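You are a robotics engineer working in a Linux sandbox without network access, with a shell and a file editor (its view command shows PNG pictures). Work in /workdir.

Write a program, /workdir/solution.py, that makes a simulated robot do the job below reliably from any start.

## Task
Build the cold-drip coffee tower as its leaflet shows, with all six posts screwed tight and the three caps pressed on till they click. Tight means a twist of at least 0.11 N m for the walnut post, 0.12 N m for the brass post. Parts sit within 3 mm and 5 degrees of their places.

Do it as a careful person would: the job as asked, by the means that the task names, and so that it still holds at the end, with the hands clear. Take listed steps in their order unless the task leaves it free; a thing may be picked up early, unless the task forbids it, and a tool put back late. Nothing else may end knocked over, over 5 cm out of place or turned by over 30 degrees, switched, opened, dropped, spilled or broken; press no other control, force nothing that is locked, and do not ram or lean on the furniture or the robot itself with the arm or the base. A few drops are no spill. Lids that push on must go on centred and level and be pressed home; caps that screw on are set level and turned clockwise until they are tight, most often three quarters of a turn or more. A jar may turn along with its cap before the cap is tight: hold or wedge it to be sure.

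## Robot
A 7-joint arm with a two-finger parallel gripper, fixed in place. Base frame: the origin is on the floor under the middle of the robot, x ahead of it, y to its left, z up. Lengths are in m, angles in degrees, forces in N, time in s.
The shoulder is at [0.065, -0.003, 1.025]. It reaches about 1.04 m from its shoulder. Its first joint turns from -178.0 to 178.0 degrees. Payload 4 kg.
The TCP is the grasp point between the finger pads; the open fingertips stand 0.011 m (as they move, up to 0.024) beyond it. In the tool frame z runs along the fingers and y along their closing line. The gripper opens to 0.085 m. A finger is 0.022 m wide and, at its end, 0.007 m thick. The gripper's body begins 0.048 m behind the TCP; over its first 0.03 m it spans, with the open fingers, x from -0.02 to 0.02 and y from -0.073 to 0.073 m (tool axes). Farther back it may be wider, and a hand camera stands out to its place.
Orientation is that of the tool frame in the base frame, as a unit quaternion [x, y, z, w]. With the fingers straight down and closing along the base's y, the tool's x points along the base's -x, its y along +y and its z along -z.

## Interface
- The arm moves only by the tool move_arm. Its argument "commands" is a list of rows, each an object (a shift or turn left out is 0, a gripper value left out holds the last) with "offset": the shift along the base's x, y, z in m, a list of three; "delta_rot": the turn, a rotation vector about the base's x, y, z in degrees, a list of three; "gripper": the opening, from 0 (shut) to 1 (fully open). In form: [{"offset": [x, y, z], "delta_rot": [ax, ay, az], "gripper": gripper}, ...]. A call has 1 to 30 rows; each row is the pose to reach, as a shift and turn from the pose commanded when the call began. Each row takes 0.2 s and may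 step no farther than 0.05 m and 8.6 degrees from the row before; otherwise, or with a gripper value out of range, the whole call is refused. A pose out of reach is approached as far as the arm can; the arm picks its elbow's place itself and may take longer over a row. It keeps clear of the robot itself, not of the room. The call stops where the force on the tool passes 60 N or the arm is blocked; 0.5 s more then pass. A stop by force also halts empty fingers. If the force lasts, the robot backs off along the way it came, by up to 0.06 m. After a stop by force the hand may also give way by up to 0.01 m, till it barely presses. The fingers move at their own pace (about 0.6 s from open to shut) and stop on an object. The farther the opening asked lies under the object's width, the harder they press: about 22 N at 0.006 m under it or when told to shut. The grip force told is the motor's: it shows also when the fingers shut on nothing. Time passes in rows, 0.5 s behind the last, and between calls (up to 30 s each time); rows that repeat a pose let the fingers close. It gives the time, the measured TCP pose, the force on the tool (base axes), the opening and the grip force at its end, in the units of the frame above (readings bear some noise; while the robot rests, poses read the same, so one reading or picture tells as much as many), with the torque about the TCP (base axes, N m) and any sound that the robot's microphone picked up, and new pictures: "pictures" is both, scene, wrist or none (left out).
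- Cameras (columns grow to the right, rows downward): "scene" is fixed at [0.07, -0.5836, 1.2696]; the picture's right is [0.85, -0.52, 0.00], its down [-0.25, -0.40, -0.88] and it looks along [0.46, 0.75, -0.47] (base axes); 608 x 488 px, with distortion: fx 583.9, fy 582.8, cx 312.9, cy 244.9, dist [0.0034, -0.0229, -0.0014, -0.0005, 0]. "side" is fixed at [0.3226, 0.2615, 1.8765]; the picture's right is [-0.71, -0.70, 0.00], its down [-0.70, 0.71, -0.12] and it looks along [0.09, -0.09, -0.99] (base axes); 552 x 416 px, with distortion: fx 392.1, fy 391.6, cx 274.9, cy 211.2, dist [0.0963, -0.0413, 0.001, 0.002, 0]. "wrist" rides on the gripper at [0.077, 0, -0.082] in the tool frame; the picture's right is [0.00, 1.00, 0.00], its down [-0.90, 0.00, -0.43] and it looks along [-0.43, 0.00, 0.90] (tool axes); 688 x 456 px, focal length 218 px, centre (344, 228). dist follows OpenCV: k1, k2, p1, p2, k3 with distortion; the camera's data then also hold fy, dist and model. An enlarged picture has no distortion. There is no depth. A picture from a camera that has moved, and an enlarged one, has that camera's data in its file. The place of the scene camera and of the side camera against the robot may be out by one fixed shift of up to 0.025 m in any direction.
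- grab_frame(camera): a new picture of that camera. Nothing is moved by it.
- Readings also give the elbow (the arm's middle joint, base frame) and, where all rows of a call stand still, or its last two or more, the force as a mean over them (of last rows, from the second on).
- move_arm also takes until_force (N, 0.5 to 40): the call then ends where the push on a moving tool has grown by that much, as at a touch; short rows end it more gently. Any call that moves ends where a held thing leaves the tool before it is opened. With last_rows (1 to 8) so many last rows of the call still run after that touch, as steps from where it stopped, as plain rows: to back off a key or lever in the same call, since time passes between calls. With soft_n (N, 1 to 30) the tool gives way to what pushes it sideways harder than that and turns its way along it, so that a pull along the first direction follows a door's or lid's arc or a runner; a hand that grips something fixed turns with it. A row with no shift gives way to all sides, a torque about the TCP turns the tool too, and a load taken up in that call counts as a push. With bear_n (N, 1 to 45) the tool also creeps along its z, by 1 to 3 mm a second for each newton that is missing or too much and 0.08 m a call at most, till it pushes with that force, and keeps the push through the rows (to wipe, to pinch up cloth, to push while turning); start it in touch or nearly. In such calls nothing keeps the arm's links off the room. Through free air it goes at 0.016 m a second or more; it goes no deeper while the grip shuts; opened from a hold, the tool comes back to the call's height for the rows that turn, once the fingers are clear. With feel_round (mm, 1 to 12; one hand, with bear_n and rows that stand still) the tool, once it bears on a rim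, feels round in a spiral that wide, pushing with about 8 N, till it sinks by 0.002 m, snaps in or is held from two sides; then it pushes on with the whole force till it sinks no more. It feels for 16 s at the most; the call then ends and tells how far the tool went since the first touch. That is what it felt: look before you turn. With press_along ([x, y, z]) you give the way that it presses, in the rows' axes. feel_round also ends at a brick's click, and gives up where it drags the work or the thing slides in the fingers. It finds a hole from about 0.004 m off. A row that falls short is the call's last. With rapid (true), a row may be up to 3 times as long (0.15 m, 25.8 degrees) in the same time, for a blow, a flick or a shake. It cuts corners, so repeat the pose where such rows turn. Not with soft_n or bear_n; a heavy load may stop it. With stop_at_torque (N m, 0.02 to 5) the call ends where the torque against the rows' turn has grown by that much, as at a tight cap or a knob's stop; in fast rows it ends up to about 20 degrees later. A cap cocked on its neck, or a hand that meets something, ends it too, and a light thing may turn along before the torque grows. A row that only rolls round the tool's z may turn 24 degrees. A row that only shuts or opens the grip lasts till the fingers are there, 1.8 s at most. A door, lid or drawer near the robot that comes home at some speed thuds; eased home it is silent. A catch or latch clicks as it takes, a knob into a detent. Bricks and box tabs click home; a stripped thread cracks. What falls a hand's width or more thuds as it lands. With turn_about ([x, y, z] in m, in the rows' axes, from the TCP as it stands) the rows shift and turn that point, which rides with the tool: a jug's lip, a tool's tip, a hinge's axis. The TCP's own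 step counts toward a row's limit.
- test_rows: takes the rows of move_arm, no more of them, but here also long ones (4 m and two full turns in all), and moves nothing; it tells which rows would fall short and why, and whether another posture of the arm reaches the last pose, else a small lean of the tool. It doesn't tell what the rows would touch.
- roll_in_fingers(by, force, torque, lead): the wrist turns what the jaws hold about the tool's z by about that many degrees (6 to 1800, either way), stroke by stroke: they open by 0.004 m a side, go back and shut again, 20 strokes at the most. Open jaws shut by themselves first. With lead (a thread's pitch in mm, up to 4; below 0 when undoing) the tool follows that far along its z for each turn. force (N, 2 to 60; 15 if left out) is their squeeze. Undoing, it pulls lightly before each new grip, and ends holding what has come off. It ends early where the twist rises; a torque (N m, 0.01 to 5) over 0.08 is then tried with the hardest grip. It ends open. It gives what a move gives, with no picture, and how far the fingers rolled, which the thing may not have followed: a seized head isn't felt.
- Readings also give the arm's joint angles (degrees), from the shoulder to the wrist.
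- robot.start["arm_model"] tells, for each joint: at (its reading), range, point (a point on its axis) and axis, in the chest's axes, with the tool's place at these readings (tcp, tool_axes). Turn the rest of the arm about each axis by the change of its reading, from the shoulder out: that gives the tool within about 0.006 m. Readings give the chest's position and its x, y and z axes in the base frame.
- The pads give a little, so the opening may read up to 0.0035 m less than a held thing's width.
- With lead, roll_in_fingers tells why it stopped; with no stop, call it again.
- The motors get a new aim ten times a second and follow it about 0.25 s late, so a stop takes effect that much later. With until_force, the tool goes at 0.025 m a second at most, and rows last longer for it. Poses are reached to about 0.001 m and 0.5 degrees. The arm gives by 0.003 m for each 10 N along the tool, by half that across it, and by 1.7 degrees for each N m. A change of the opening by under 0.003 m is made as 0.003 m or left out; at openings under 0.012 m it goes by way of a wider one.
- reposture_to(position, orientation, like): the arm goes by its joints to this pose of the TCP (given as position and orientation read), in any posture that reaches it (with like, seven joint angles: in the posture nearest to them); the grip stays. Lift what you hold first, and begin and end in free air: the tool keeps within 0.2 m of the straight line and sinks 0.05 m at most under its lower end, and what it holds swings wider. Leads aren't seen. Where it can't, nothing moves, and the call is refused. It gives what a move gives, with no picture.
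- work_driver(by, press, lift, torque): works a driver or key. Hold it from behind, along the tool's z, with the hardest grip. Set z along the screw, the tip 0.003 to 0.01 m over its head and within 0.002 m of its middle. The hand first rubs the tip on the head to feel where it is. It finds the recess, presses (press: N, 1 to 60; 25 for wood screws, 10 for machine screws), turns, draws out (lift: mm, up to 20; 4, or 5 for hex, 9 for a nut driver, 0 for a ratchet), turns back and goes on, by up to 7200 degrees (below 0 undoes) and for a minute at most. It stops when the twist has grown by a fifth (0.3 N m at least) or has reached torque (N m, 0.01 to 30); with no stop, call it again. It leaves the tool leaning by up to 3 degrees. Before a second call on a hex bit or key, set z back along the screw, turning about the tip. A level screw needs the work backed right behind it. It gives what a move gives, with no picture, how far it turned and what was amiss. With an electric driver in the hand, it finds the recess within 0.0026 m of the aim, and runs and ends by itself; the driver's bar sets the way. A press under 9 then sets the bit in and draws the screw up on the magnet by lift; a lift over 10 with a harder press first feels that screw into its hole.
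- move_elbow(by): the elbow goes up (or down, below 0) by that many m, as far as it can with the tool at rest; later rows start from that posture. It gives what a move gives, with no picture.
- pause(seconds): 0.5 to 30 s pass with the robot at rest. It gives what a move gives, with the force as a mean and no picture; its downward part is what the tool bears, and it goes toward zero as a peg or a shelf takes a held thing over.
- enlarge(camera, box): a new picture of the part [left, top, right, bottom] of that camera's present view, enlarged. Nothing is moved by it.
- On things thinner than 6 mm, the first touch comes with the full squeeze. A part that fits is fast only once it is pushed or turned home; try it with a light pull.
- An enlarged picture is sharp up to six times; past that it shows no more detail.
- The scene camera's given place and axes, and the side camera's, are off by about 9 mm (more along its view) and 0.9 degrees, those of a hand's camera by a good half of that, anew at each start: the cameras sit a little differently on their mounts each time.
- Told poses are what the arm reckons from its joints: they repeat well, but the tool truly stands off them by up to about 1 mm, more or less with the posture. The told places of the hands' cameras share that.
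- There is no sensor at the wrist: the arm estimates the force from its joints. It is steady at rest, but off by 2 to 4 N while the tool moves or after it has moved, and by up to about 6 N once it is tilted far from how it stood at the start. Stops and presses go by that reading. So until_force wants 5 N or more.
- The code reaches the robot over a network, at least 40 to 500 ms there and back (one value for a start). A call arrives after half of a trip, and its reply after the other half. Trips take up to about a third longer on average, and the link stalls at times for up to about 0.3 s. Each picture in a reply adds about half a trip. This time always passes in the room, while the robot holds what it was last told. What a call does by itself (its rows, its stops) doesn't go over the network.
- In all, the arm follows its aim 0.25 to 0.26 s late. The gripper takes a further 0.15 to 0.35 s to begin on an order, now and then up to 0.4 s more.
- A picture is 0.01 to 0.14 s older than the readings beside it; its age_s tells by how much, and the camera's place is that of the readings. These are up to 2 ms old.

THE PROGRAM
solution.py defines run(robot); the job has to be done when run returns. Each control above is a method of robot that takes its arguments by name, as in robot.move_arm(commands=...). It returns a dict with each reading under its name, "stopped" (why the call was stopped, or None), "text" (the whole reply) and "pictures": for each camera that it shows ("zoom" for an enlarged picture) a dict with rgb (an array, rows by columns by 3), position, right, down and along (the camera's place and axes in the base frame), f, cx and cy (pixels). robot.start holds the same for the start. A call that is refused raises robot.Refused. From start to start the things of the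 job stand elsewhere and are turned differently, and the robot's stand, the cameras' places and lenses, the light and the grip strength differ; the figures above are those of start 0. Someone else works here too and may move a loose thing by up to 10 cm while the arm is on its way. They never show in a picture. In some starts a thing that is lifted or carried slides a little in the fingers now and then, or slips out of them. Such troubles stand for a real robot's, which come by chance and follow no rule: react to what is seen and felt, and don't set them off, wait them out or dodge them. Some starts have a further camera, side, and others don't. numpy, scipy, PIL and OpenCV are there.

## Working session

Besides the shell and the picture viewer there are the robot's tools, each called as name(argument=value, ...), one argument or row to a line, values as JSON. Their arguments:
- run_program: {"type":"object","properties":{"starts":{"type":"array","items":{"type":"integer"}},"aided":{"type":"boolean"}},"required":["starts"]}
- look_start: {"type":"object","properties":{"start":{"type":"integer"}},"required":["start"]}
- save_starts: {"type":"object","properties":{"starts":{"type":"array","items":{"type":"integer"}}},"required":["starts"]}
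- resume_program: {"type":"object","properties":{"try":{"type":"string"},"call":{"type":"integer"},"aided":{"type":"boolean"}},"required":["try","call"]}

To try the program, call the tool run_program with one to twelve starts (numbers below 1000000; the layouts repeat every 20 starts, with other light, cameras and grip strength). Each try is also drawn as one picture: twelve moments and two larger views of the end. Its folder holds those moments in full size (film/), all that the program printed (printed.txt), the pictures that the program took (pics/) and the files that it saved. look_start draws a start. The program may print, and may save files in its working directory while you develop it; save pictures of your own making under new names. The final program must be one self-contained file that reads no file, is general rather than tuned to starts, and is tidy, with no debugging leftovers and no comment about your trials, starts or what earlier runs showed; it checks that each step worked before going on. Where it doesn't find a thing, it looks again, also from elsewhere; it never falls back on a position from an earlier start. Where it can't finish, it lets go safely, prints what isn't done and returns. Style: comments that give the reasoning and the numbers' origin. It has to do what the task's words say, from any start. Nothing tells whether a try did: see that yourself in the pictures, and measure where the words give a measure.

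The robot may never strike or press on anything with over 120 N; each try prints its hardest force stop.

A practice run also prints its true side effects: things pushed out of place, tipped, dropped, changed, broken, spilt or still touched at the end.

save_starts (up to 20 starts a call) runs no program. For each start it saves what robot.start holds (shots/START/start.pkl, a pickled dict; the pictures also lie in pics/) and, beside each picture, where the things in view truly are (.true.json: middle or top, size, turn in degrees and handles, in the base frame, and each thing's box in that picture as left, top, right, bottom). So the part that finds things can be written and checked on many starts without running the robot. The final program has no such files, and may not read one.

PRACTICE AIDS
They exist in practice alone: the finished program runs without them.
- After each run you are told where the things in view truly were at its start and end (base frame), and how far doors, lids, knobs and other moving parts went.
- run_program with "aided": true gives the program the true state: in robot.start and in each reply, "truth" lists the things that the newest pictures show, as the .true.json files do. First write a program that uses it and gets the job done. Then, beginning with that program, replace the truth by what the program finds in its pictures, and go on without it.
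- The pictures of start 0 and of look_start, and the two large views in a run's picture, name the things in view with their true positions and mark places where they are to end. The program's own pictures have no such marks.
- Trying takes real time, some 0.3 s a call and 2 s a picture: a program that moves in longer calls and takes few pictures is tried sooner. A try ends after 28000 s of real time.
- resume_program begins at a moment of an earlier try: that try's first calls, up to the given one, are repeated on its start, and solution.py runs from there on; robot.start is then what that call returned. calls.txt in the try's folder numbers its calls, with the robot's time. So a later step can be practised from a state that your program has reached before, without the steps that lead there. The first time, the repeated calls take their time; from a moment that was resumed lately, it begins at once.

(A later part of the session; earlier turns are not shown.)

```bash
cd /workdir; cat src/e_plan.py
```

```text
# ---------------------------------------------------------------------------- planning

TABLE = 0.75                # nominal; the true height is measured
TRAY, RAILS = 8 * MM, 8 * MM    # the trays' thickness, and the shelves' supports on them
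CLEAR, SLIDE = 16 * MM, 10 * MM     # kept on the way all round, and further under a part, which may slide
STOREY = 25 * MM            # the steps in which a way climbs
HOVER = 25 * MM             # the clearance at which a way ends
PAD_HALF_WIDTH, PAD_LENGTH = 11 * MM, 38 * MM


class Grip:
    """How a part is held, in mm: its width there, the stretch of its axis where the pads can bear,
    how far over its foot they must stay to build it in, and how far off its axis they close."""

    def __init__(self, width, band, low, offset=0):
        self.width, self.band, self.low = width * MM, np.arange(*band) * MM, low * MM
        self.opening = self.width + 14 * MM
        self.offset = offset * MM * level(60)           # midway between two of a shelf's holes


# Tall parts are held high enough for the hand to pass over the studs of the posts around them.
# A shelf is wider than the hand opens, so one finger goes into its big hole.
GRIPS = {BEAKER: Grip(58, (0, 70), 38), LID: Grip(58, (7, 17), 8),
         WALNUT_POST: Grip(23.4, (0, 108), 78), SHELF: Grip(53.2, (0, 10), -5, 50.2),
         CUP: Grip(49.8, (29, 70), 44), SCREEN: Grip(11.8, (4, 82), 68),
         BRASS_POST: Grip(17.3, (0, 105), 76), CAP: Grip(18.7, (0, 14), 3),
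         JAR: Grip(55.8, (44, 95), 66), JAR_LID: Grip(16, (18, 31), 19)}


class Seat:
    """A place for a part, at an offset from the thing that takes it.  The part goes in by `entry`,
    but stops `rest` short of home till it is screwed or pressed."""

    def __init__(self, shape, on, offset=(0, 0, 0), entry=0.0, rest=0.0):
        self.shape, self.on, self.offset, self.entry, self.rest = shape, on, np.array(offset), entry, rest
        self.on_table = on.shape is shape

    @property
    def goal(self):
        return Thing(self.shape, self.on.world(self.offset), self.on.axes)

    def holds(self, thing):
        """Whether the thing sits here, by the task's measure of 3 mm and 5 degrees."""
        miss = thing.middle - self.goal.middle
        miss[2] -= np.clip(miss[2], 0, self.rest)
        return thing.shape is self.shape and norm(miss) < 3 * MM and thing.tilt < 5


def rolls(thing):
    """The turns about its own axis that leave a thing as it is and the fingers closing about level."""
    if thing.shape.trio:
        return [0, 120, 240]
    if 30 < thing.tilt < 150:
        return [heading_of(thing.axes[2]) + roll for roll in (0, 180, 20, 200, -20, 160)]
    return range(0, 360, 15)


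def hold(shape, heading, lean, height, depth, floors):
    """A part in the tool's frame, and how many mm of it the pads bear on.

    The pads cross the axis at `height`, `depth` from their tips, unless they must back away from
    one of the floors; these are given as (upward direction, level) in the part's frame."""
    grip, tip = GRIPS[shape], fingertip(GRIPS[shape].width)
    pose = Pose.pointing(grip.offset + UP * height, heading, lean)
    pose = pose.shifted((depth - tip) * pose.way)
    for up, floor in floors * 2:
        x, y, z = up @ pose.axes
        lowest = up @ pose.tcp + z * tip - abs(x) * PAD_HALF_WIDTH - abs(y) * grip.opening / 2
        pose = pose.shifted(pose.axes @ [x, 0, z] / (x * x + z * z) * max(0, floor - lowest))
    x, _, z = pose.local(grip.offset + grip.band[:, None] * UP).T
    bearing = (np.abs(x) < PAD_HALF_WIDTH) & (z < tip) & (z > tip - PAD_LENGTH)
    return pose.holding(Thing(shape, np.zeros(3))), bearing.sum()


def backed(pose, held):
    """The pose drawn back along the fingers till their tips are clear of the part."""
    depth = fingertip(GRIPS[held.shape].opening) - held.skin()[:, 2].min()
    return pose.shifted(-pose.way * max(depth + HOVER, 0.045))


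def lean_cost(pose):
    return (angle_between(pose.way, -UP) / 20) ** 2


class Room:
    """What is known of the table and the things on it, and the ways among them."""

    def __init__(self):
        self.table, self.board, self.loose, self.tower = TABLE, np.zeros((0, 3)), [], Tower()
        self.misses = []            # the poses of grasps that failed

    def things(self):
        return self.loose + self.tower.parts

    def obstacles(self, but=None):
        return np.concatenate([self.board] + [thing.skin() for thing in self.things() if thing is not but])

    def spots(self):
        """Where a part may rest: within reach on the table, a tray or its rails, or on the tower."""
        grid = np.stack(np.meshgrid(np.arange(0.3, 0.95, 0.004), np.arange(-0.4, 0.8, 0.004), 0), -1)
        grid = grid[norm(grid - SHOULDER * FLAT) < 0.92]
        layers = [grid + UP * (self.table + height) for height in (0, TRAY, TRAY + RAILS)]
        for part in self.tower.parts:
            if part.shape in (BASE, SHELF):
                over = norm(grid - part.foot * FLAT) < part.shape.radius
                layers.append(grid[over] + UP * (part.foot[2] + part.shape.profile[-2, 1]))
        return np.concatenate(layers)

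    def supports(self, thing):
        """The spots under a thing's middle, those nearest to its lowest point first."""
        spots = self.spots()
        heights = {self.table, *spots[norm((spots - thing.middle) * FLAT) < 4 * MM, 2]}
        return [thing.middle * FLAT + UP * z for z in sorted(heights, key=lambda z: abs(z - thing.bottom))]

    def changes(self, views, shape):
        """Where the middle of a fallen part may be: near something that could bear it, and such
        that most views show something new and of its paints there."""
        grid = self.spots()
        grid = grid[grid[:, 2] == self.table]
        bearers, reach, places = KDTree(self.obstacles()), shape.size / 2, []
        maps = [view.change_map() * np.max([view.paint_map(p) for p in shape.paints if p], 0) for view in views]
        if shape.trio:      # a shelf's middle is a hole
            maps = [cv2.dilate(image.astype("f4"), np.ones((51, 51))) for image in maps]
        for height in np.arange(min(shape.radius, shape.height / 2), 0.36, 6 * MM):
            layer, votes, seen = grid + UP * height, 0, 0
            for view, image in zip(views, maps):
                values, inside = view.read(image, layer)
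                votes, seen = votes + (values > 0.25) * inside, seen + inside
            layer = layer[(votes >= 2) & (votes >= 0.55 * seen)]
            gaps = bearers.query(layer, distance_upper_bound=reach)[0]
            places.append(layer[(gaps > 3 * MM) & ((gaps < reach) | (height < min(reach, 0.04) + TRAY))])
        return np.concatenate(places)

    def gap(self, pose, opening, points, held=None):
        """How near the arm, and what it holds, come to the points or the trays."""
        gap = min(Hand(pose, opening).gaps(points, self.table + TRAY))
        if held:
            thing = pose.carrying(held)
            near = points[norm(points - thing.middle) < thing.shape.size / 2 + CLEAR + SLIDE]
            gap = min(gap, thing.distance(np.r_[near, near + SLIDE * UP]).min(initial=1),
                      thing.bottom - SLIDE - self.table - TRAY)
        return gap

    def climb(self, track, opening, held, points):
        """A way along the track that rises and sinks once, just as far as it must; None if there is none.

        An empty hand keeps to one height."""
        lowest = min(track[0].tcp[2], track[-1].tcp[2])

        @functools.cache
        def at(index, storey):
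            return track[index].shifted(UP * (lowest + storey * STOREY - track[index].tcp[2])).within_reach()

        @functools.cache
        def clear(index, storey):
            pose = at(index, storey)
            return (self.gap(pose, opening, points, held) > CLEAR
                    and (pose.reachable() or pose.tcp[2] > track[index].tcp[2] - MM))

        storeys = np.zeros(len(track), int)
        ends = storeys[[0, -1]] = [np.ceil((track[i].tcp[2] - lowest) / STOREY - 0.1) for i in (0, -1)]
        while lowest + storeys.max() * STOREY < self.table + 0.6:
            storeys = np.minimum(np.maximum.accumulate(storeys), np.maximum.accumulate(storeys[::-1])[::-1])
            storeys[:] = storeys if held else storeys.max()
            legs = np.maximum(storeys[1:], storeys[:-1])
            arrive, leave = np.r_[storeys[0], legs], np.r_[legs, storeys[-1]]
            blocked = [i for i in range(len(track))
                       if not all(clear(i, storey) for storey in range(storeys[i], max(arrive[i], leave[i]) + 1))]
            if not blocked:
                arrive[0], leave[-1] = ends
                way = []
                for i, (first, last) in enumerate(zip(arrive, leave)):
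                    stair = [at(i, round(storey)) for storey in np.linspace(first, last, abs(last - first) + 1)]
                    # The arm lags by a row, so it waits one at the corners.
                    way += stair if len(stair) < 3 and 0 < i < len(track) - 1 else stair[:1] * bool(i) + stair + stair[-1:]
                return way[:-1] + track[-1:]
            storeys[blocked] += 1
        return None

    def route(self, start, end, opening, held, posture):
        """A clear way.  A part is carried low, round things rather than over them, as anyone
        carries what could slip."""
        points, line, ways = self.obstacles(), [start] + sweep(posture, end.posture()), []
        bulge = np.sin(np.linspace(0, np.pi, len(line)))[:, None] * np.cross((end.tcp - start.tcp) * FLAT, UP)
        for share in (0, 0.15, -0.15, 0.3, -0.3) if held else (0,):
            track = [pose.shifted(share * shift) for pose, shift in zip(line, bulge)]
            if all(pose.within_reach().reachable() for pose in track[1:-1]) or not share:
                ways.append(self.climb(track, opening, held, points))
        if not any(ways):
            raise Trouble("there is no clear way for the arm")
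        return min(filter(None, ways), key=lambda way: sum(
            norm(b.tcp - a.tcp) * (b.carrying(held).bottom - self.table + 0.05 if held else 1)
            for a, b in zip(way, way[1:])))

    def column_gaps(self, poses, opening, points):
        """The least gaps of the fingers and of the rest at the poses and over the first and last."""
        top = points[:, 2].max(where=norm((points - poses[0].tcp) * FLAT) < 0.2, initial=0) + HOVER
        least = np.ones(2)
        for pose in poses + column(poses[0], top)[1:] + column(poses[-1], top)[1:]:
            least = np.minimum(least, Hand(pose, opening).gaps(points, self.table + TRAY))
            if least.min() < MM:
                break
        return least

    def station_cost(self, pose, held, rise, points):
        """What speaks against gripping or letting go at a pose, from which the part goes up by `rise`."""
        back = backed(pose, held)
        if not (lean_cost(pose) < 10 and pose.reachable() and pose.shifted(UP * rise).reachable()
                and back.within_reach().reachable()):
            return np.inf
        way = [pose] + [step.within_reach() for step in straight(pose, back, 0.025)]
        fingers, rest = self.column_gaps(way, GRIPS[held.shape].opening, points)
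        if fingers < 1.5 * MM or rest < 4 * MM:
            return np.inf
        swivel, _, roll = pose.posture()[3:]
        return (lean_cost(pose) + (swivel / 90) ** 2 + (roll / 120) ** 2
                + (4 * MM / fingers) ** 2 + (10 * MM / rest) ** 2)

    def placing(self, held, seat, points):
        """The cost and the roll of the best way to put a held part into a seat."""
        return min((self.station_cost(Pose.putting(held, seat.goal.rolled(roll)), held,
                                      seat.entry + 5 * MM, points), roll) for roll in rolls(seat.goal))

    def picks(self, thing, seat):
        """The ways to take a thing so that it can stand as the seat has it, the plainest first:
        each is a cost so far, the thing's roll and the thing in the tool's frame."""
        shape, grip, goal = thing.shape, GRIPS[thing.shape], seat.goal
        floor = thing.bottom + 2 * MM
        if shape is SHELF and thing.bottom > self.table + TRAY + RAILS / 2:
            floor -= RAILS
        # Held by its middle, a part that is turned over does not swing in the fingers.  Where it is
        # hemmed in, a grip nearer to an end or to the fingertips has to do.
        middle, length = grip.band.mean(), np.ptp(grip.band)
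        heights = middle + length * np.array([0, 0.2, -0.2, 0.38, -0.38])[:5 if length > 0.03 else 1]
        places = list(itertools.product(heights, (12 * MM, 7 * MM, 3 * MM))) if seat.on_table else [(grip.low, 12 * MM)]
        ways = {}
        for lean, heading in itertools.product(range(-156, 157, 6), (-30, 150) if shape.trio else (0,)):
            axes = Pose.pointing(np.zeros(3), heading, lean).axes
            ups = [up for up in (goal.rolled(r).axes[2] for r in rolls(goal)[:2]) if up @ axes[:, 2] < -0.45]
            for roll in rolls(thing) if ups else []:
                up = thing.rolled(roll).axes[2]
                for height, depth in places if up @ axes[:, 2] < -0.45 else []:     # the fingers point downwards
                    floors = [(up, floor - thing.foot[2]),
                              (ups[0], goal.bottom - goal.foot[2] + MM if seat.on_table else grip.low)]
                    held, bearing = hold(shape, heading, lean, height, depth, floors)
                    if bearing >= 4:
                        cost = 15 / bearing + seat.on_table * (((height - middle) / 0.02) ** 2 + 0.012 / depth)
                        ways.setdefault((lean, heading, roll, *np.round(held.foot / 0.002)), (cost, roll, held))
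        return sorted(ways.values(), key=lambda way: way[0] + lean_cost(Pose.putting(way[2], thing.rolled(way[1]))))

    def plan(self, thing, seats):
        """How to bring a thing to the first of the seats that can be served, or None.

        The result is the thing's roll, the thing in the tool's frame, the seat and the roll there."""
        around, others = self.obstacles(), self.obstacles(but=thing)
        picks = self.picks(thing, seats[0]) if seats else []

        @functools.cache
        def picking(index):
            _, roll, held = picks[index]
            pose, width = Pose.putting(held, thing.rolled(roll)), GRIPS[thing.shape].width
            fingers, rest = Hand(pose, width + 3 * MM).gaps(thing.skin(), 0)
            # Closed, the hand must not bear on the wrong place or on another thing.
            if fingers < 0.3 * MM or rest < 2 * MM or min(Hand(pose, width).gaps(others, 0)) < 1.5 * MM:
                return np.inf
            missed = sum(norm(miss.tcp - pose.tcp) < 0.03 and abs(miss.axes[:, 1] @ pose.axes[:, 1]) > 0.8
                         and angle_between(miss.way, pose.way) < 25 for miss in self.misses)
            return self.station_cost(pose, held, 15 * MM, around) + 20 * missed

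        for seat in seats:
            least, best, placings = np.inf, None, {}
            for index, (cost, roll, held) in enumerate(picks):
                if cost + lean_cost(Pose.putting(held, thing.rolled(roll))) > least:
                    break
                if cost + picking(index) < least:
                    key = tuple(np.round(np.r_[held.foot / MM, held.axes.ravel() * 50]))
                    if key not in placings:
                        placings[key] = self.placing(held, seat, others)
                    total = cost + picking(index) + placings[key][0]
                    if total < least:
                        least, best = total, (roll, held, seat, placings[key][1])
            if best:
                return best
        return None

    def viewpoints(self, thing, lens):
        """Poses from which the camera sees a thing closely: two, from sides well apart, if it can."""
        points, others = self.obstacles(), [other for other in self.things() if other is not thing]
        outward, single = heading_of(thing.middle - SHOULDER), []
        for rise in np.arange(0.05, 0.4, 0.06) + thing.shape.size / 2:
            options = []
            for spin in (60, -60, 30, -30, 90, -90, 0, 130, -130):
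                pose = Pose.pointing(thing.middle + UP * rise, outward + spin).within_reach()
                eye = pose.tcp + pose.axes @ lens
                if (pose.reachable() and self.column_gaps([pose], FULL_OPENING, points).min() > 10 * MM
                        and not any(other.hides(thing.middle[None], eye)[0] for other in others)):
                    options.append((pose, eye))
            for (one, eye1), (two, eye2) in itertools.combinations(options, 2):
                if norm(eye1 - eye2) > 0.1:
                    return [one, two]
            single = single or [pose for pose, _ in options[:1]]
        return single

    def bare_spots(self, views, radius):
        """Spots of bare table or tray with so much room round them, the handiest first."""
        grid = np.stack(np.meshgrid(np.arange(0.25, 1, 0.004), np.arange(-0.5, 0.9, 0.004), self.table), -1)[:, :, 0]
        rooms = []
        for height, paint in ((0, "wood"), (TRAY, "grey")):
            likeness, edges, seen = np.zeros((3, *grid.shape[:2]))
            for view in views:
                values, inside = view.read(view.paint_map(paint), grid + UP * height)
                likeness, seen = likeness + values * inside, seen + inside
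                edges += view.read(view.edge_map().max(-1), grid + UP * height)[0] * inside
            # A pin, a rail or a rim shows as an edge at the same spot in most views.
            bare = (likeness > 0.25 * seen) & (edges < 0.45 * seen) & (seen >= 2)
            rooms.append(0.004 * cv2.distanceTransform(bare.astype(np.uint8), cv2.DIST_L2, 5))
        room, spots = np.max(rooms, 0), grid + TRAY * UP * np.argmax(rooms, 0)[..., None]
        border = cv2.convexHull(spots[room > 0.02, :2].astype(np.float32))
        room, spots = room[::3, ::3].ravel(), spots[::3, ::3].reshape(-1, 3)
        free = KDTree(self.obstacles()[:, :2]).query(spots[:, :2])[0]
        options, chosen = [], []
        for spot, bare, gap in zip(spots, room - radius, free - radius):
            if bare > 8 * MM and gap > 0.025:       # far from things and edges, and where the arm is nimble
                inside = max(0, cv2.pointPolygonTest(border, spot[:2], True))
                options.append((0.06 / gap + 0.02 / bare + 0.08 / (inside + 0.02)
                                + abs(norm((spot - SHOULDER) * FLAT) - 0.55) / 0.1, *spot))
        for _, *spot in sorted(options):
            if all(norm(other - spot) > 0.05 for other in chosen):
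                chosen.append(np.array(spot))
        return chosen[:8]
```

```bash
cd /workdir; cat src/f_job.py
```

```text
# ---------------------------------------------------------------------------- the job

# The leaflet's steps: the part, what takes it, and in mm the height of its foot over that one's,
# how deep it goes in, and how high it rides before it is screwed or pressed home.
LEAFLET = [(BEAKER, BASE, 22, 4, 0), (LID, BEAKER, 63, 7, 0), *[(WALNUT_POST, BASE, 22, 12, 4)] * 3,
           (SHELF, BASE, 130, 22.5, 0), (CUP, SHELF, -15, 25, 0), (SCREEN, CUP, 5, 65, 0),
           *[(BRASS_POST, BASE, 140, 12.5, 4)] * 3, (SHELF, BASE, 245, 18, 0),
           *[(CAP, BASE, 255, 8, 2.5)] * 3, (JAR, SHELF, -30, 40, 0), (JAR_LID, JAR, 88, 7, 0)]
# The plainest are looked for first, so that they are not taken for others.
SEARCH_ORDER = [SHELF, JAR, BEAKER, LID, CUP, SCREEN, JAR_LID, BRASS_POST, WALNUT_POST, CAP]
# Distance and heading from the shoulder, and lean, of views that together cover the table in
# reach at least twice.  They take the picture's upper part, which the fingers leave free.
OVERVIEW = [(0.47, 50, 10), (0.6, 55, 15), (0.6, 36, 15), (0.6, 18, 26), (0.6, 8, 15),
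            (0.6, -12, 15), (0.47, -25, 10), (0.47, 0, 10), (0.47, 25, 10)]
OVERVIEW_BOX = (156, 10, 532, 259)
SEEN, SURE = 0.22, 0.42     # matches: a true part's is mostly over the second, a false one's under the first
PITCH, TWIST = 1.25, 0.15   # the posts' M8 thread in mm, and N m: a quarter over the task's twist
ATTEMPTS = 6


class Job:
    def __init__(self, robot):
        self.arm, self.camera, self.room = Arm(robot), Camera(), Room()
        self.held = self.origin = self.lost_at = None       # the part in the tool's frame, and where it lay
        self.views, self.first_views, self.rounds = [], [], 0
        self.refuted = []           # things that a closer look did not bear out
        self.done = 0

    # ------------------------------------------------------------------------ moving

    def travel(self, pose, opening=None):
        arm = self.arm
        widest = max(arm.opening, opening or 0)
        arm.raise_elbow()
        arm.glide(self.room.route(arm.aim, pose, widest, self.held, arm.posture(arm.aim)), opening)
        if self.held and arm.opening < GRIPS[self.held.shape].width - 10 * MM:
            raise Dropped("the fingers are empty")

    def lookout(self, distance=0.47, heading=25, lean=10):
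        return Pose.pointing(SHOULDER * FLAT + distance * level(heading) + UP * (self.room.table + 0.45),
                             heading, lean).within_reach()

    # ------------------------------------------------------------------------ looking

    def overview(self):
        """Pictures of the whole table.  They are always taken from the same places, so that what
        has changed since the first ones stands out."""
        self.arm.glide(column(self.arm.aim, self.lookout().tcp[2]))
        self.arm.reposture(self.lookout(*OVERVIEW[0]))
        views = []
        for place in OVERVIEW:
            self.travel(self.lookout(*place))
            views.append(self.arm.picture(OVERVIEW_BOX, self.camera))
        for view, first in zip(views, self.first_views):
            view.before = first
        self.views, self.first_views = views, self.first_views or list(views)

    def look_around(self, centre):
        """Further, slanting pictures, which see behind and under things; each time from other sides."""
        self.rounds += 1
        outward = heading_of(centre - SHOULDER) + wrap(17 * self.rounds, 45)
        for heading in outward + np.array([85, 40, 0, -40, -85]):
            tcp = centre * FLAT - 0.2 * level(heading) + UP * (self.room.table + 0.3)
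            pose = Pose.pointing(tcp, heading, 28).within_reach()
            if pose.reachable() and self.room.column_gaps([pose], FULL_OPENING, self.room.obstacles()).min() > CLEAR:
                self.travel(pose)
                self.views.append(self.arm.picture(OVERVIEW_BOX, self.camera))

    def close_up(self, *things, margin=8 * MM):
        points = np.concatenate([thing.skin() for thing in things])
        return self.arm.close_up(np.concatenate([points + shift for shift in margin * np.r_[np.eye(3), -np.eye(3)]]),
                                 self.camera)

    def calibrate(self):
        """Find the camera's place on its mount, and the table's height, from a shelf's sharp circles."""
        self.camera, self.first_views = Camera(), []
        self.overview()
        spots = self.room.spots()
        spots = spots[spots[:, 2] == spots[:, 2].max()]
        colours = np.concatenate([values[inside] for values, inside in
                                  (view.read(view.smooth, spots[::17]) for view in self.views)])
        red, green, blue = colours.T
        self.camera.gain = WOOD_COLOUR / np.median(colours[(red > 1.2 * blue) & (green < 1.6 * blue)], 0)
        # Till then the views do not agree, so each is searched by itself.
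        shelves = [shelf for view in self.views
                   for score, shelf in search([view], [Thing(SHELF, np.zeros(3))], 2, spots, []) if score > SURE]
        if not shelves:
            raise Trouble("no shelf is to be seen")
        shelf, views = min(shelves, key=lambda shelf: norm(shelf.foot - SHOULDER)), []
        outward = heading_of(shelf.foot - SHOULDER)
        # Turns of the hand tell the camera's shift, and its travel tells the camera's turn.
        for spin, lean, back, side in ((75, 30, 0.06, 0), (0, 8, 0.03, 0.07),
                                       (-75, 30, 0.06, 0), (0, -12, 0, -0.07)):
            heading = outward + spin
            tcp = shelf.foot + 0.15 * UP - back * level(heading) + side * level(heading + 90)
            self.travel(Pose.pointing(tcp, heading, lean).within_reach())
            views.append(self.close_up(shelf, margin=15 * MM))
        fit(views, {shelf: freedom(10, 0, 5)}, start=12, calibrate=True)
        fit(views + self.views, {shelf: freedom(3, 0, 3)}, start=1.5, calibrate=True)
        if edge_match(views, shelf) < SURE:
            raise Trouble("the camera could not be calibrated")
        self.room.table = shelf.foot[2] - TRAY - RAILS

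    def rest(self, views, thing):
        """Where a fit comes near a way of lying flat, that is how the thing lies."""
        tilt = min(thing.shape.tilts, key=lambda tilt: abs(tilt - thing.tilt))
        spot = self.room.supports(thing)[0]
        if abs(tilt - thing.tilt) > 4 or abs(spot[2] - thing.bottom) > 3 * MM:
            return False
        thing.move(0, swing(thing.axis, Thing.resting(thing.shape, spot, tilt, heading_of(thing.axis)).axis))
        thing.move(UP * (spot[2] - thing.bottom), np.zeros(3))
        fit(views, {thing: freedom((2, 2, 0), 0, 2)}, self.room.things(), start=2)
        return True

    def find_tower(self):
        room, tower = self.room, self.room.tower
        if tower.parts:
            fit(self.views, {tower: freedom((3, 3, 0), 0, 2)}, room.loose, start=4)
            if edge_match(self.views, tower, room.loose) > SURE:
                return
        spots = room.spots()
        for score, base in search(self.views, [Thing(BASE, np.zeros(3))], 1, spots[spots[:, 2] == room.table], []):
            if score > SEEN:
                tower.parts = tower.parts or [Thing(BASE, base.foot * FLAT + UP * room.table)]
                yaw = wrap(heading_of(base.axes[:, 0]) - heading_of(tower.parts[0].axes[:, 0]), 120)
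                tower.move((base.middle - tower.middle) * FLAT, UP * yaw)
                return
        raise Trouble("the base is not to be seen")

    def find(self, shape, least):
        """Look for the missing parts of a shape: upright first, then fallen over, and at last, when
        one has to make do with the `least` match, leaning anyhow."""
        def stages():
            yield resting_poses(shape, np.zeros(3), [0]), room.spots()
            yield resting_poses(shape, np.zeros(3), shape.tilts[1:]), room.spots()
            if least < SURE and self.views[0].before:
                yield any_poses(shape), room.changes(self.views, shape)

        room, count, found = self.room, self.missing(shape), []
        for models, spots in stages():
            for score, thing in search(self.views, models, count + 1, spots, room.things()) if len(spots) else []:
                doubts = sum(other.shape is shape and norm(other.middle - thing.middle) < shape.size / 4
                             for other in self.refuted)
                found.append((score * 0.7 ** doubts, thing))
            best = distinct(found, count, room.things())
            if sum(score > SURE for score, _ in best) == count:
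                break
        room.loose += [thing for score, thing in best if score > least]

    def missing(self, shape):
        known = sum(thing.shape is shape for thing in self.room.things())
        return max(0, sum(step[0] is shape for step in LEAFLET) - known)

    def survey(self):
        """Bring all that is known of the table up to date, from the latest overview."""
        room = self.room
        room.board = max(room.board, find_board(self.views, room.table), key=len)
        self.find_tower()
        room.loose = [thing for thing in room.loose if settle(self.views, thing, room.things()) > SURE]
        for shape in filter(self.missing, SEARCH_ORDER):
            self.find(shape, SURE)
        if any(map(self.missing, SEARCH_ORDER)):
            self.look_around(room.tower.middle if self.lost_at is None or self.rounds % 2 else self.lost_at)
            for shape in filter(self.missing, SEARCH_ORDER):
                self.find(shape, SEEN)

    def confirm(self, views, thing):
        if match(views, thing, self.room.things()) < SEEN:
            self.room.loose.remove(thing)
            self.refuted.append(thing)
            raise Trouble(f"the {thing.shape.name} is not where it was seen")

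    def inspect(self, thing):
        """Tell how a thing lies from two close views, trying all the ways in which it could."""
        views, others = [], [other for other in self.room.things() if other is not thing]
        for pose in self.room.viewpoints(thing, self.arm.lens):
            self.travel(pose, GRIPS[thing.shape].opening)
            views.append(self.close_up(thing, margin=12 * MM))
        shape, spots = thing.shape, self.room.supports(thing)
        trials = [thing.shifted(), thing.shifted()]
        trials[1].move(0, 180 * thing.axes[:, 0])           # end for end
        for spot in spots[:2]:
            trials += [pose for pose in resting_poses(shape, spot, shape.tilts)
                       if shape is CAP or abs(pose.axis @ thing.axis) > 0.9]
        best = max(trials, key=lambda trial: settle(views, trial, others))
        thing.foot, thing.axes = best.foot, best.axes
        self.rest(views, thing)
        self.confirm(views, thing)

    # ------------------------------------------------------------------------ handling

    def pick(self, thing, held):
        arm, room, grip = self.arm, self.room, GRIPS[thing.shape]
        self.travel(backed(Pose.putting(held, thing), held).within_reach(), grip.opening)
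        views = [self.close_up(thing)]
        fit(views, {thing: freedom((3, 3, 0.3), 0.3, 2)}, room.things(), start=4)
        self.confirm(views, thing)
        pose = Pose.putting(held, thing)
        back = backed(pose, held).within_reach()
        # A fingertip that meets a tray's edge just short of its aim still has enough of the part.
        blocked = (arm.touch([step.within_reach() for step in straight(back, pose, 5 * MM)], 8)
                   and norm(arm.pose.tcp - pose.tcp) > 6 * MM)
        if not blocked:
            arm.grip(grip.width - 12 * MM)
        # The pads give by up to 3.5 mm, and by twice that where only their tips bear.
        if blocked or not -9.5 * MM < arm.opening - grip.width < 2.5 * MM:
            room.misses.append(pose)
            arm.grip(grip.opening)
            arm.glide([back])
            raise Trouble(f"the fingers did not get hold of the {thing.shape.name}")
        room.loose.remove(thing)
        self.held, self.origin = arm.pose.holding(thing), thing
        self.held.foot[1] = held.foot[1]            # the closing fingers centre it
        arm.glide(straight(arm.aim, pose.shifted(15 * MM * UP), 5 * MM))

    def sight(self, seat, slides):
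        """Measure in one picture how the part sits in the fingers and where its seat is, so that
        the camera's errors cancel.  The part may have slid down by one of the `slides`."""
        pose, room, tower = self.arm.pose, self.room, self.room.tower
        part = pose.carrying(self.held)
        views = [self.close_up(part, seat.goal, seat.goal.shifted(-0.02 * UP), margin=12 * MM)]
        axes = turn(UP * heading_of(pose.axes[:, 1]))       # along the closing line, across it, up
        trials = [part.shifted(-UP * slide) for slide in slides]
        for trial in trials:
            fit(views, {trial: freedom((1, 0.5, 2.5), (1, 0.7), 1, axes)}, room.things(), start=2.5)
        best = max(trials, key=lambda trial: edge_match(views, trial, room.things()) + trial.foot[2])
        if norm(best.middle - part.middle) > 2.5 * MM:
            part = best
        else:       # it has not slid, and its known height fixes its place along the line of sight
            fit(views, {part: freedom((1, 0.5, 0.4), (1, 0.7), 1, axes)}, room.things(), start=1.5)
        self.held = pose.holding(part)
        if not seat.on_table:
            fit(views, {tower: freedom((2, 2, 0.3), 0, 1)}, [part] + room.loose, start=3)
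            if edge_match(views, tower, [part] + room.loose) < SEEN:
                raise Trouble("the tower is not where it was seen")
            if seat.on.shape is not BASE:           # it has some play in its own seat
                fit(views, {seat.on: freedom((0.5, 0.5, 0))}, [part] + room.things(), start=1)

    def lower(self, seat, roll):
        """Carry the held part over its seat and let it down till it rests there."""
        arm = self.arm

        def over(height):
            return Pose.putting(self.held, seat.goal.rolled(roll).shifted(UP * height))

        def shortfall():
            return arm.pose.carrying(self.held).middle[2] - seat.goal.middle[2] - seat.rest

        # A part that has missed stands on the rim, its whole entry too high.
        allowed = 5 * MM if seat.on_table else np.clip(0.55 * (seat.entry - seat.rest), 2.3 * MM, 5 * MM)
        self.travel(over(seat.entry + HOVER).within_reach())
        for attempt in range(3):
            self.sight(seat, np.arange(0, 25, 4) * MM)
            arm.glide([over(seat.entry + 5 * MM).within_reach()] * 2)
            self.sight(seat, [0])
            # The press of 10 N seats the lids; short rows keep it from overshooting.
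            way = straight(over(seat.entry + 5 * MM), over(seat.rest - 15 * MM), 2 * MM)
            touched = arm.touch([pose.within_reach() for pose in way], 10)
            if touched and attempt and shortfall() > allowed and not seat.on_table:
                arm.follow([arm.aim] * 2, bear_n=10, feel_round=3, press_along=[0, 0, -1])
            if touched and shortfall() < allowed:
                return
            arm.glide(column(arm.aim, over(seat.entry + HOVER).tcp[2]))
        raise Trouble(f"the {seat.shape.name} does not go into its place")

    def release(self):
        arm, held = self.arm, self.held
        part = arm.pose.carrying(held)
        self.room.loose.append(part)
        self.held = None
        arm.grip(GRIPS[part.shape].opening)
        arm.glide([pose.within_reach() for pose in straight(arm.aim, backed(arm.aim, held), 0.02)])
        return part

    def transfer(self, thing, plan):
        roll, held, seat, final_roll = plan
        thing.axes = thing.rolled(roll).axes
        self.pick(thing, held)
        try:
            self.lower(seat, final_roll)
        except Dropped:
            self.room.loose.append(seat.goal)       # it may have dropped in; the survey will tell
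            raise
        return self.release()

    def table_seats(self, shape, tilt):
        """Seats on bare spots.  A part laid across the arm's line can be stood up from there."""
        spots = self.room.bare_spots(self.views, shape.size / 2 if tilt % 180 else shape.radius + 8 * MM)
        return [Seat(shape, Thing.resting(shape, spot, tilt, heading_of(spot - SHOULDER) + side))
                for spot in spots for side in ((110, -110) if tilt else (0,))]

    def set_aside(self):
        """Put down what the fingers hold, as nearly upright as the grip allows, or else where it lay."""
        shape, points = self.held.shape, self.room.obstacles()
        seats = ((seat, *self.room.placing(self.held, seat, points))
                 for tilt in shape.tilts for seat in self.table_seats(shape, tilt))
        self.lower(*next(((seat, roll) for seat, cost, roll in seats if cost < np.inf),
                         (Seat(shape, self.origin, entry=12 * MM), 0)))
        self.release()

    def shift_aside(self, thing):
        """Stand a loose thing on the bare table, or lay it there so that it can be stood up next.
        The result is the thing in its new place, or None if the hand cannot get at it."""
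        for tilt in (0, min(thing.shape.tilts, key=lambda tilt: abs(tilt - 90))):
            plan = self.room.plan(thing, self.table_seats(thing.shape, tilt))
            if plan:
                return self.transfer(thing, plan)
        return None

    def make_way(self):
        """Close behind the finished tower the hand could not get at a part, so it is moved early."""
        middle = self.room.tower.middle
        for thing in list(self.room.loose):
            away = (thing.middle - middle) * FLAT
            if norm(away) < 0.135 and away @ unit((middle - SHOULDER) * FLAT) > 0.09:
                self.inspect(thing)
                self.shift_aside(thing)

    def bring(self, seat, closely):
        """Bring a part to its seat, after turning it or clearing its neighbour away if need be."""
        room, shape = self.room, seat.shape
        parts = [thing for thing in room.loose if thing.shape is shape]
        if not parts:
            raise Trouble(f"no {shape.name} is to be seen")
        # One that has fallen comes first, before the tower grows round it; then the nearest, which
        # is the least hemmed in.  One that has resisted comes last.
        thing = min(parts, key=lambda part: norm(part.middle - SHOULDER)
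                    - 1.5 * (part.tilt > 20 or part.bottom > room.table + 0.02)
                    + sum(norm(miss.tcp - part.middle) < shape.size for miss in room.misses))
        for _ in range(5):
            if closely or shape is CAP or not self.rest(self.views, thing) or thing.tilt > 1:
                self.inspect(thing)
            plan = thing.tilt < 20 and room.plan(thing, [seat])
            if plan:
                return self.transfer(thing, plan)
            moved, closely = self.shift_aside(thing), True
            near = [other for other in room.loose if other is not thing and norm(other.middle - thing.middle) < 0.2]
            if moved:
                thing = moved
            elif not any(map(self.shift_aside, sorted(near, key=lambda other: -other.shape.height))):
                break
        raise Trouble(f"the hand cannot get at the {shape.name}")

    def accept(self, part, seat):
        """Check by sight that a part sits in its seat; from then on it belongs to the tower."""
        room, goal = self.room, seat.goal
        views = [self.close_up(part, goal.shifted(-0.02 * UP))]
        fit(views, {part: freedom((0.8, 0.8, 1.2), 1, 2)}, room.things(), start=2.5)
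        if match(views, part, room.things()) < SEEN or not seat.holds(part):
            raise Trouble(f"the {part.shape.name} does not sit in its place")
        part.foot, part.axes = goal.foot, goal.axes
        room.loose.remove(part)
        room.tower.parts.append(part)
        if not seat.rest:                           # all but posts and caps have some play
            fit(views, {part: freedom((0.8, 0.8, 0), 0, 1)}, room.things(), start=1.5)

    def screw(self, post):
        arm, grip = self.arm, GRIPS[post.shape]
        pose = Pose.pointing(post.foot + UP * (grip.low + 4 * MM + fingertip(grip.width)),
                             heading_of(post.foot - SHOULDER))
        back = backed(pose, pose.holding(post)).within_reach()
        self.travel(back, grip.opening)
        if arm.touch([step.within_reach() for step in straight(back, pose, 5 * MM)], 8):
            raise Trouble("something is in the way over the post")
        for _ in range(5):                          # the thread takes three turns, a call makes two and a half
            stopped = arm.call("roll_in_fingers", by=1800, lead=PITCH, torque=TWIST)
            if stopped and "strokes slip" not in stopped:
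                break
        arm.grip(grip.opening)
        arm.glide(column(arm.aim, back.tcp[2]))
        if not stopped or "torque asked" not in stopped:
            raise Trouble(f"the {post.shape.name} did not come tight: {stopped}")

    def press(self, cap):
        """Press a cap home with the shut fingertips; it clicks at about 18 N."""
        arm, top = self.arm, cap.foot + UP * CAP.height
        above = Pose.pointing(top + UP * (HOVER + fingertip(0)), heading_of(top - SHOULDER)).within_reach()
        pose = Pose(top - fingertip(0) * above.way, above.axes)
        self.travel(pose.shifted(8 * MM * UP), 0)
        # The arm gives by nearly 1 mm for each newton.
        pressed = arm.touch(straight(arm.aim, pose.shifted(-25 * MM * UP), 1.2 * MM), 24)
        arm.glide([pose.shifted(HOVER * UP).within_reach()])
        if not pressed and arm.snaps < sum(part.shape is CAP for part in self.room.tower.parts):
            raise Trouble("the cap did not click")

    # ------------------------------------------------------------------------ the whole

    def seat(self, number):
        """The seat of the leaflet's step.  The far stud comes first, so nothing is carried over a post."""
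        shape, taker, height, entry, rest = LEAFLET[number]
        on = [part for part in self.room.tower.parts[:number + 1] if part.shape is taker][-1]
        offset = UP * height * MM
        if rest:
            taken = [part.foot for part in self.room.tower.parts[:number + 1] if part.shape is shape]
            free = [stud for stud in offset + POST_CIRCLE * level(np.arange(3) * 120)
                    if all(norm(on.world(stud) - foot) > 0.03 for foot in taken)]
            offset = max(free, key=lambda stud: norm(on.world(stud) - SHOULDER))
        return Seat(shape, on, offset, entry * MM, rest * MM)

    def step(self, number, closely):
        room, seat = self.room, self.seat(number)
        if len(room.tower.parts) == number + 1:
            if seat.shape is LID:
                self.make_way()
            seated = [thing for thing in room.loose if seat.holds(thing)]
            if seated:
                self.inspect(seated[0])
            self.accept(seated[0] if seated else self.bring(seat, closely), seat)
        if seat.shape is CAP:
            self.press(room.tower.parts[-1])
        elif seat.rest:
            self.screw(room.tower.parts[-1])

    def recover(self):
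        """Empty the hand and look at everything afresh."""
        if self.held:
            self.set_aside()
        self.overview()
        self.survey()

    def persist(self, action, afresh):
        """Try an action, which is told whether it has failed before, till it works."""
        for attempt in range(ATTEMPTS):
            try:
                if attempt:
                    afresh()
                return action(attempt > 0)
            except Trouble as trouble:
                print(f"  {trouble}")
                if isinstance(trouble, Dropped):
                    self.held, self.lost_at = None, self.arm.pose.tcp
        raise Trouble(f"{ATTEMPTS} attempts have failed")

    def build(self):
        self.persist(lambda _: (self.calibrate(), self.survey()), lambda: None)
        for number, (shape, *_) in enumerate(LEAFLET):
            self.persist(functools.partial(self.step, number), self.recover)
            self.done += 1
            print(f"Step {self.done} of {len(LEAFLET)} is done: {shape.name}.")

    def finish(self):
        """Leave the hand empty and well clear."""
        try:
            if self.held:
                self.set_aside()
            self.travel(self.lookout())
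        except Trouble as trouble:
            print(f"  {trouble}")


def run(robot):
    job = Job(robot)
    try:
        job.build()
        print("The tower is built.")
    except Trouble as trouble:
        print(f"Giving up, as {trouble}.  Not done:", ", ".join(step[0].name for step in LEAFLET[job.done:]))
    job.finish()
```

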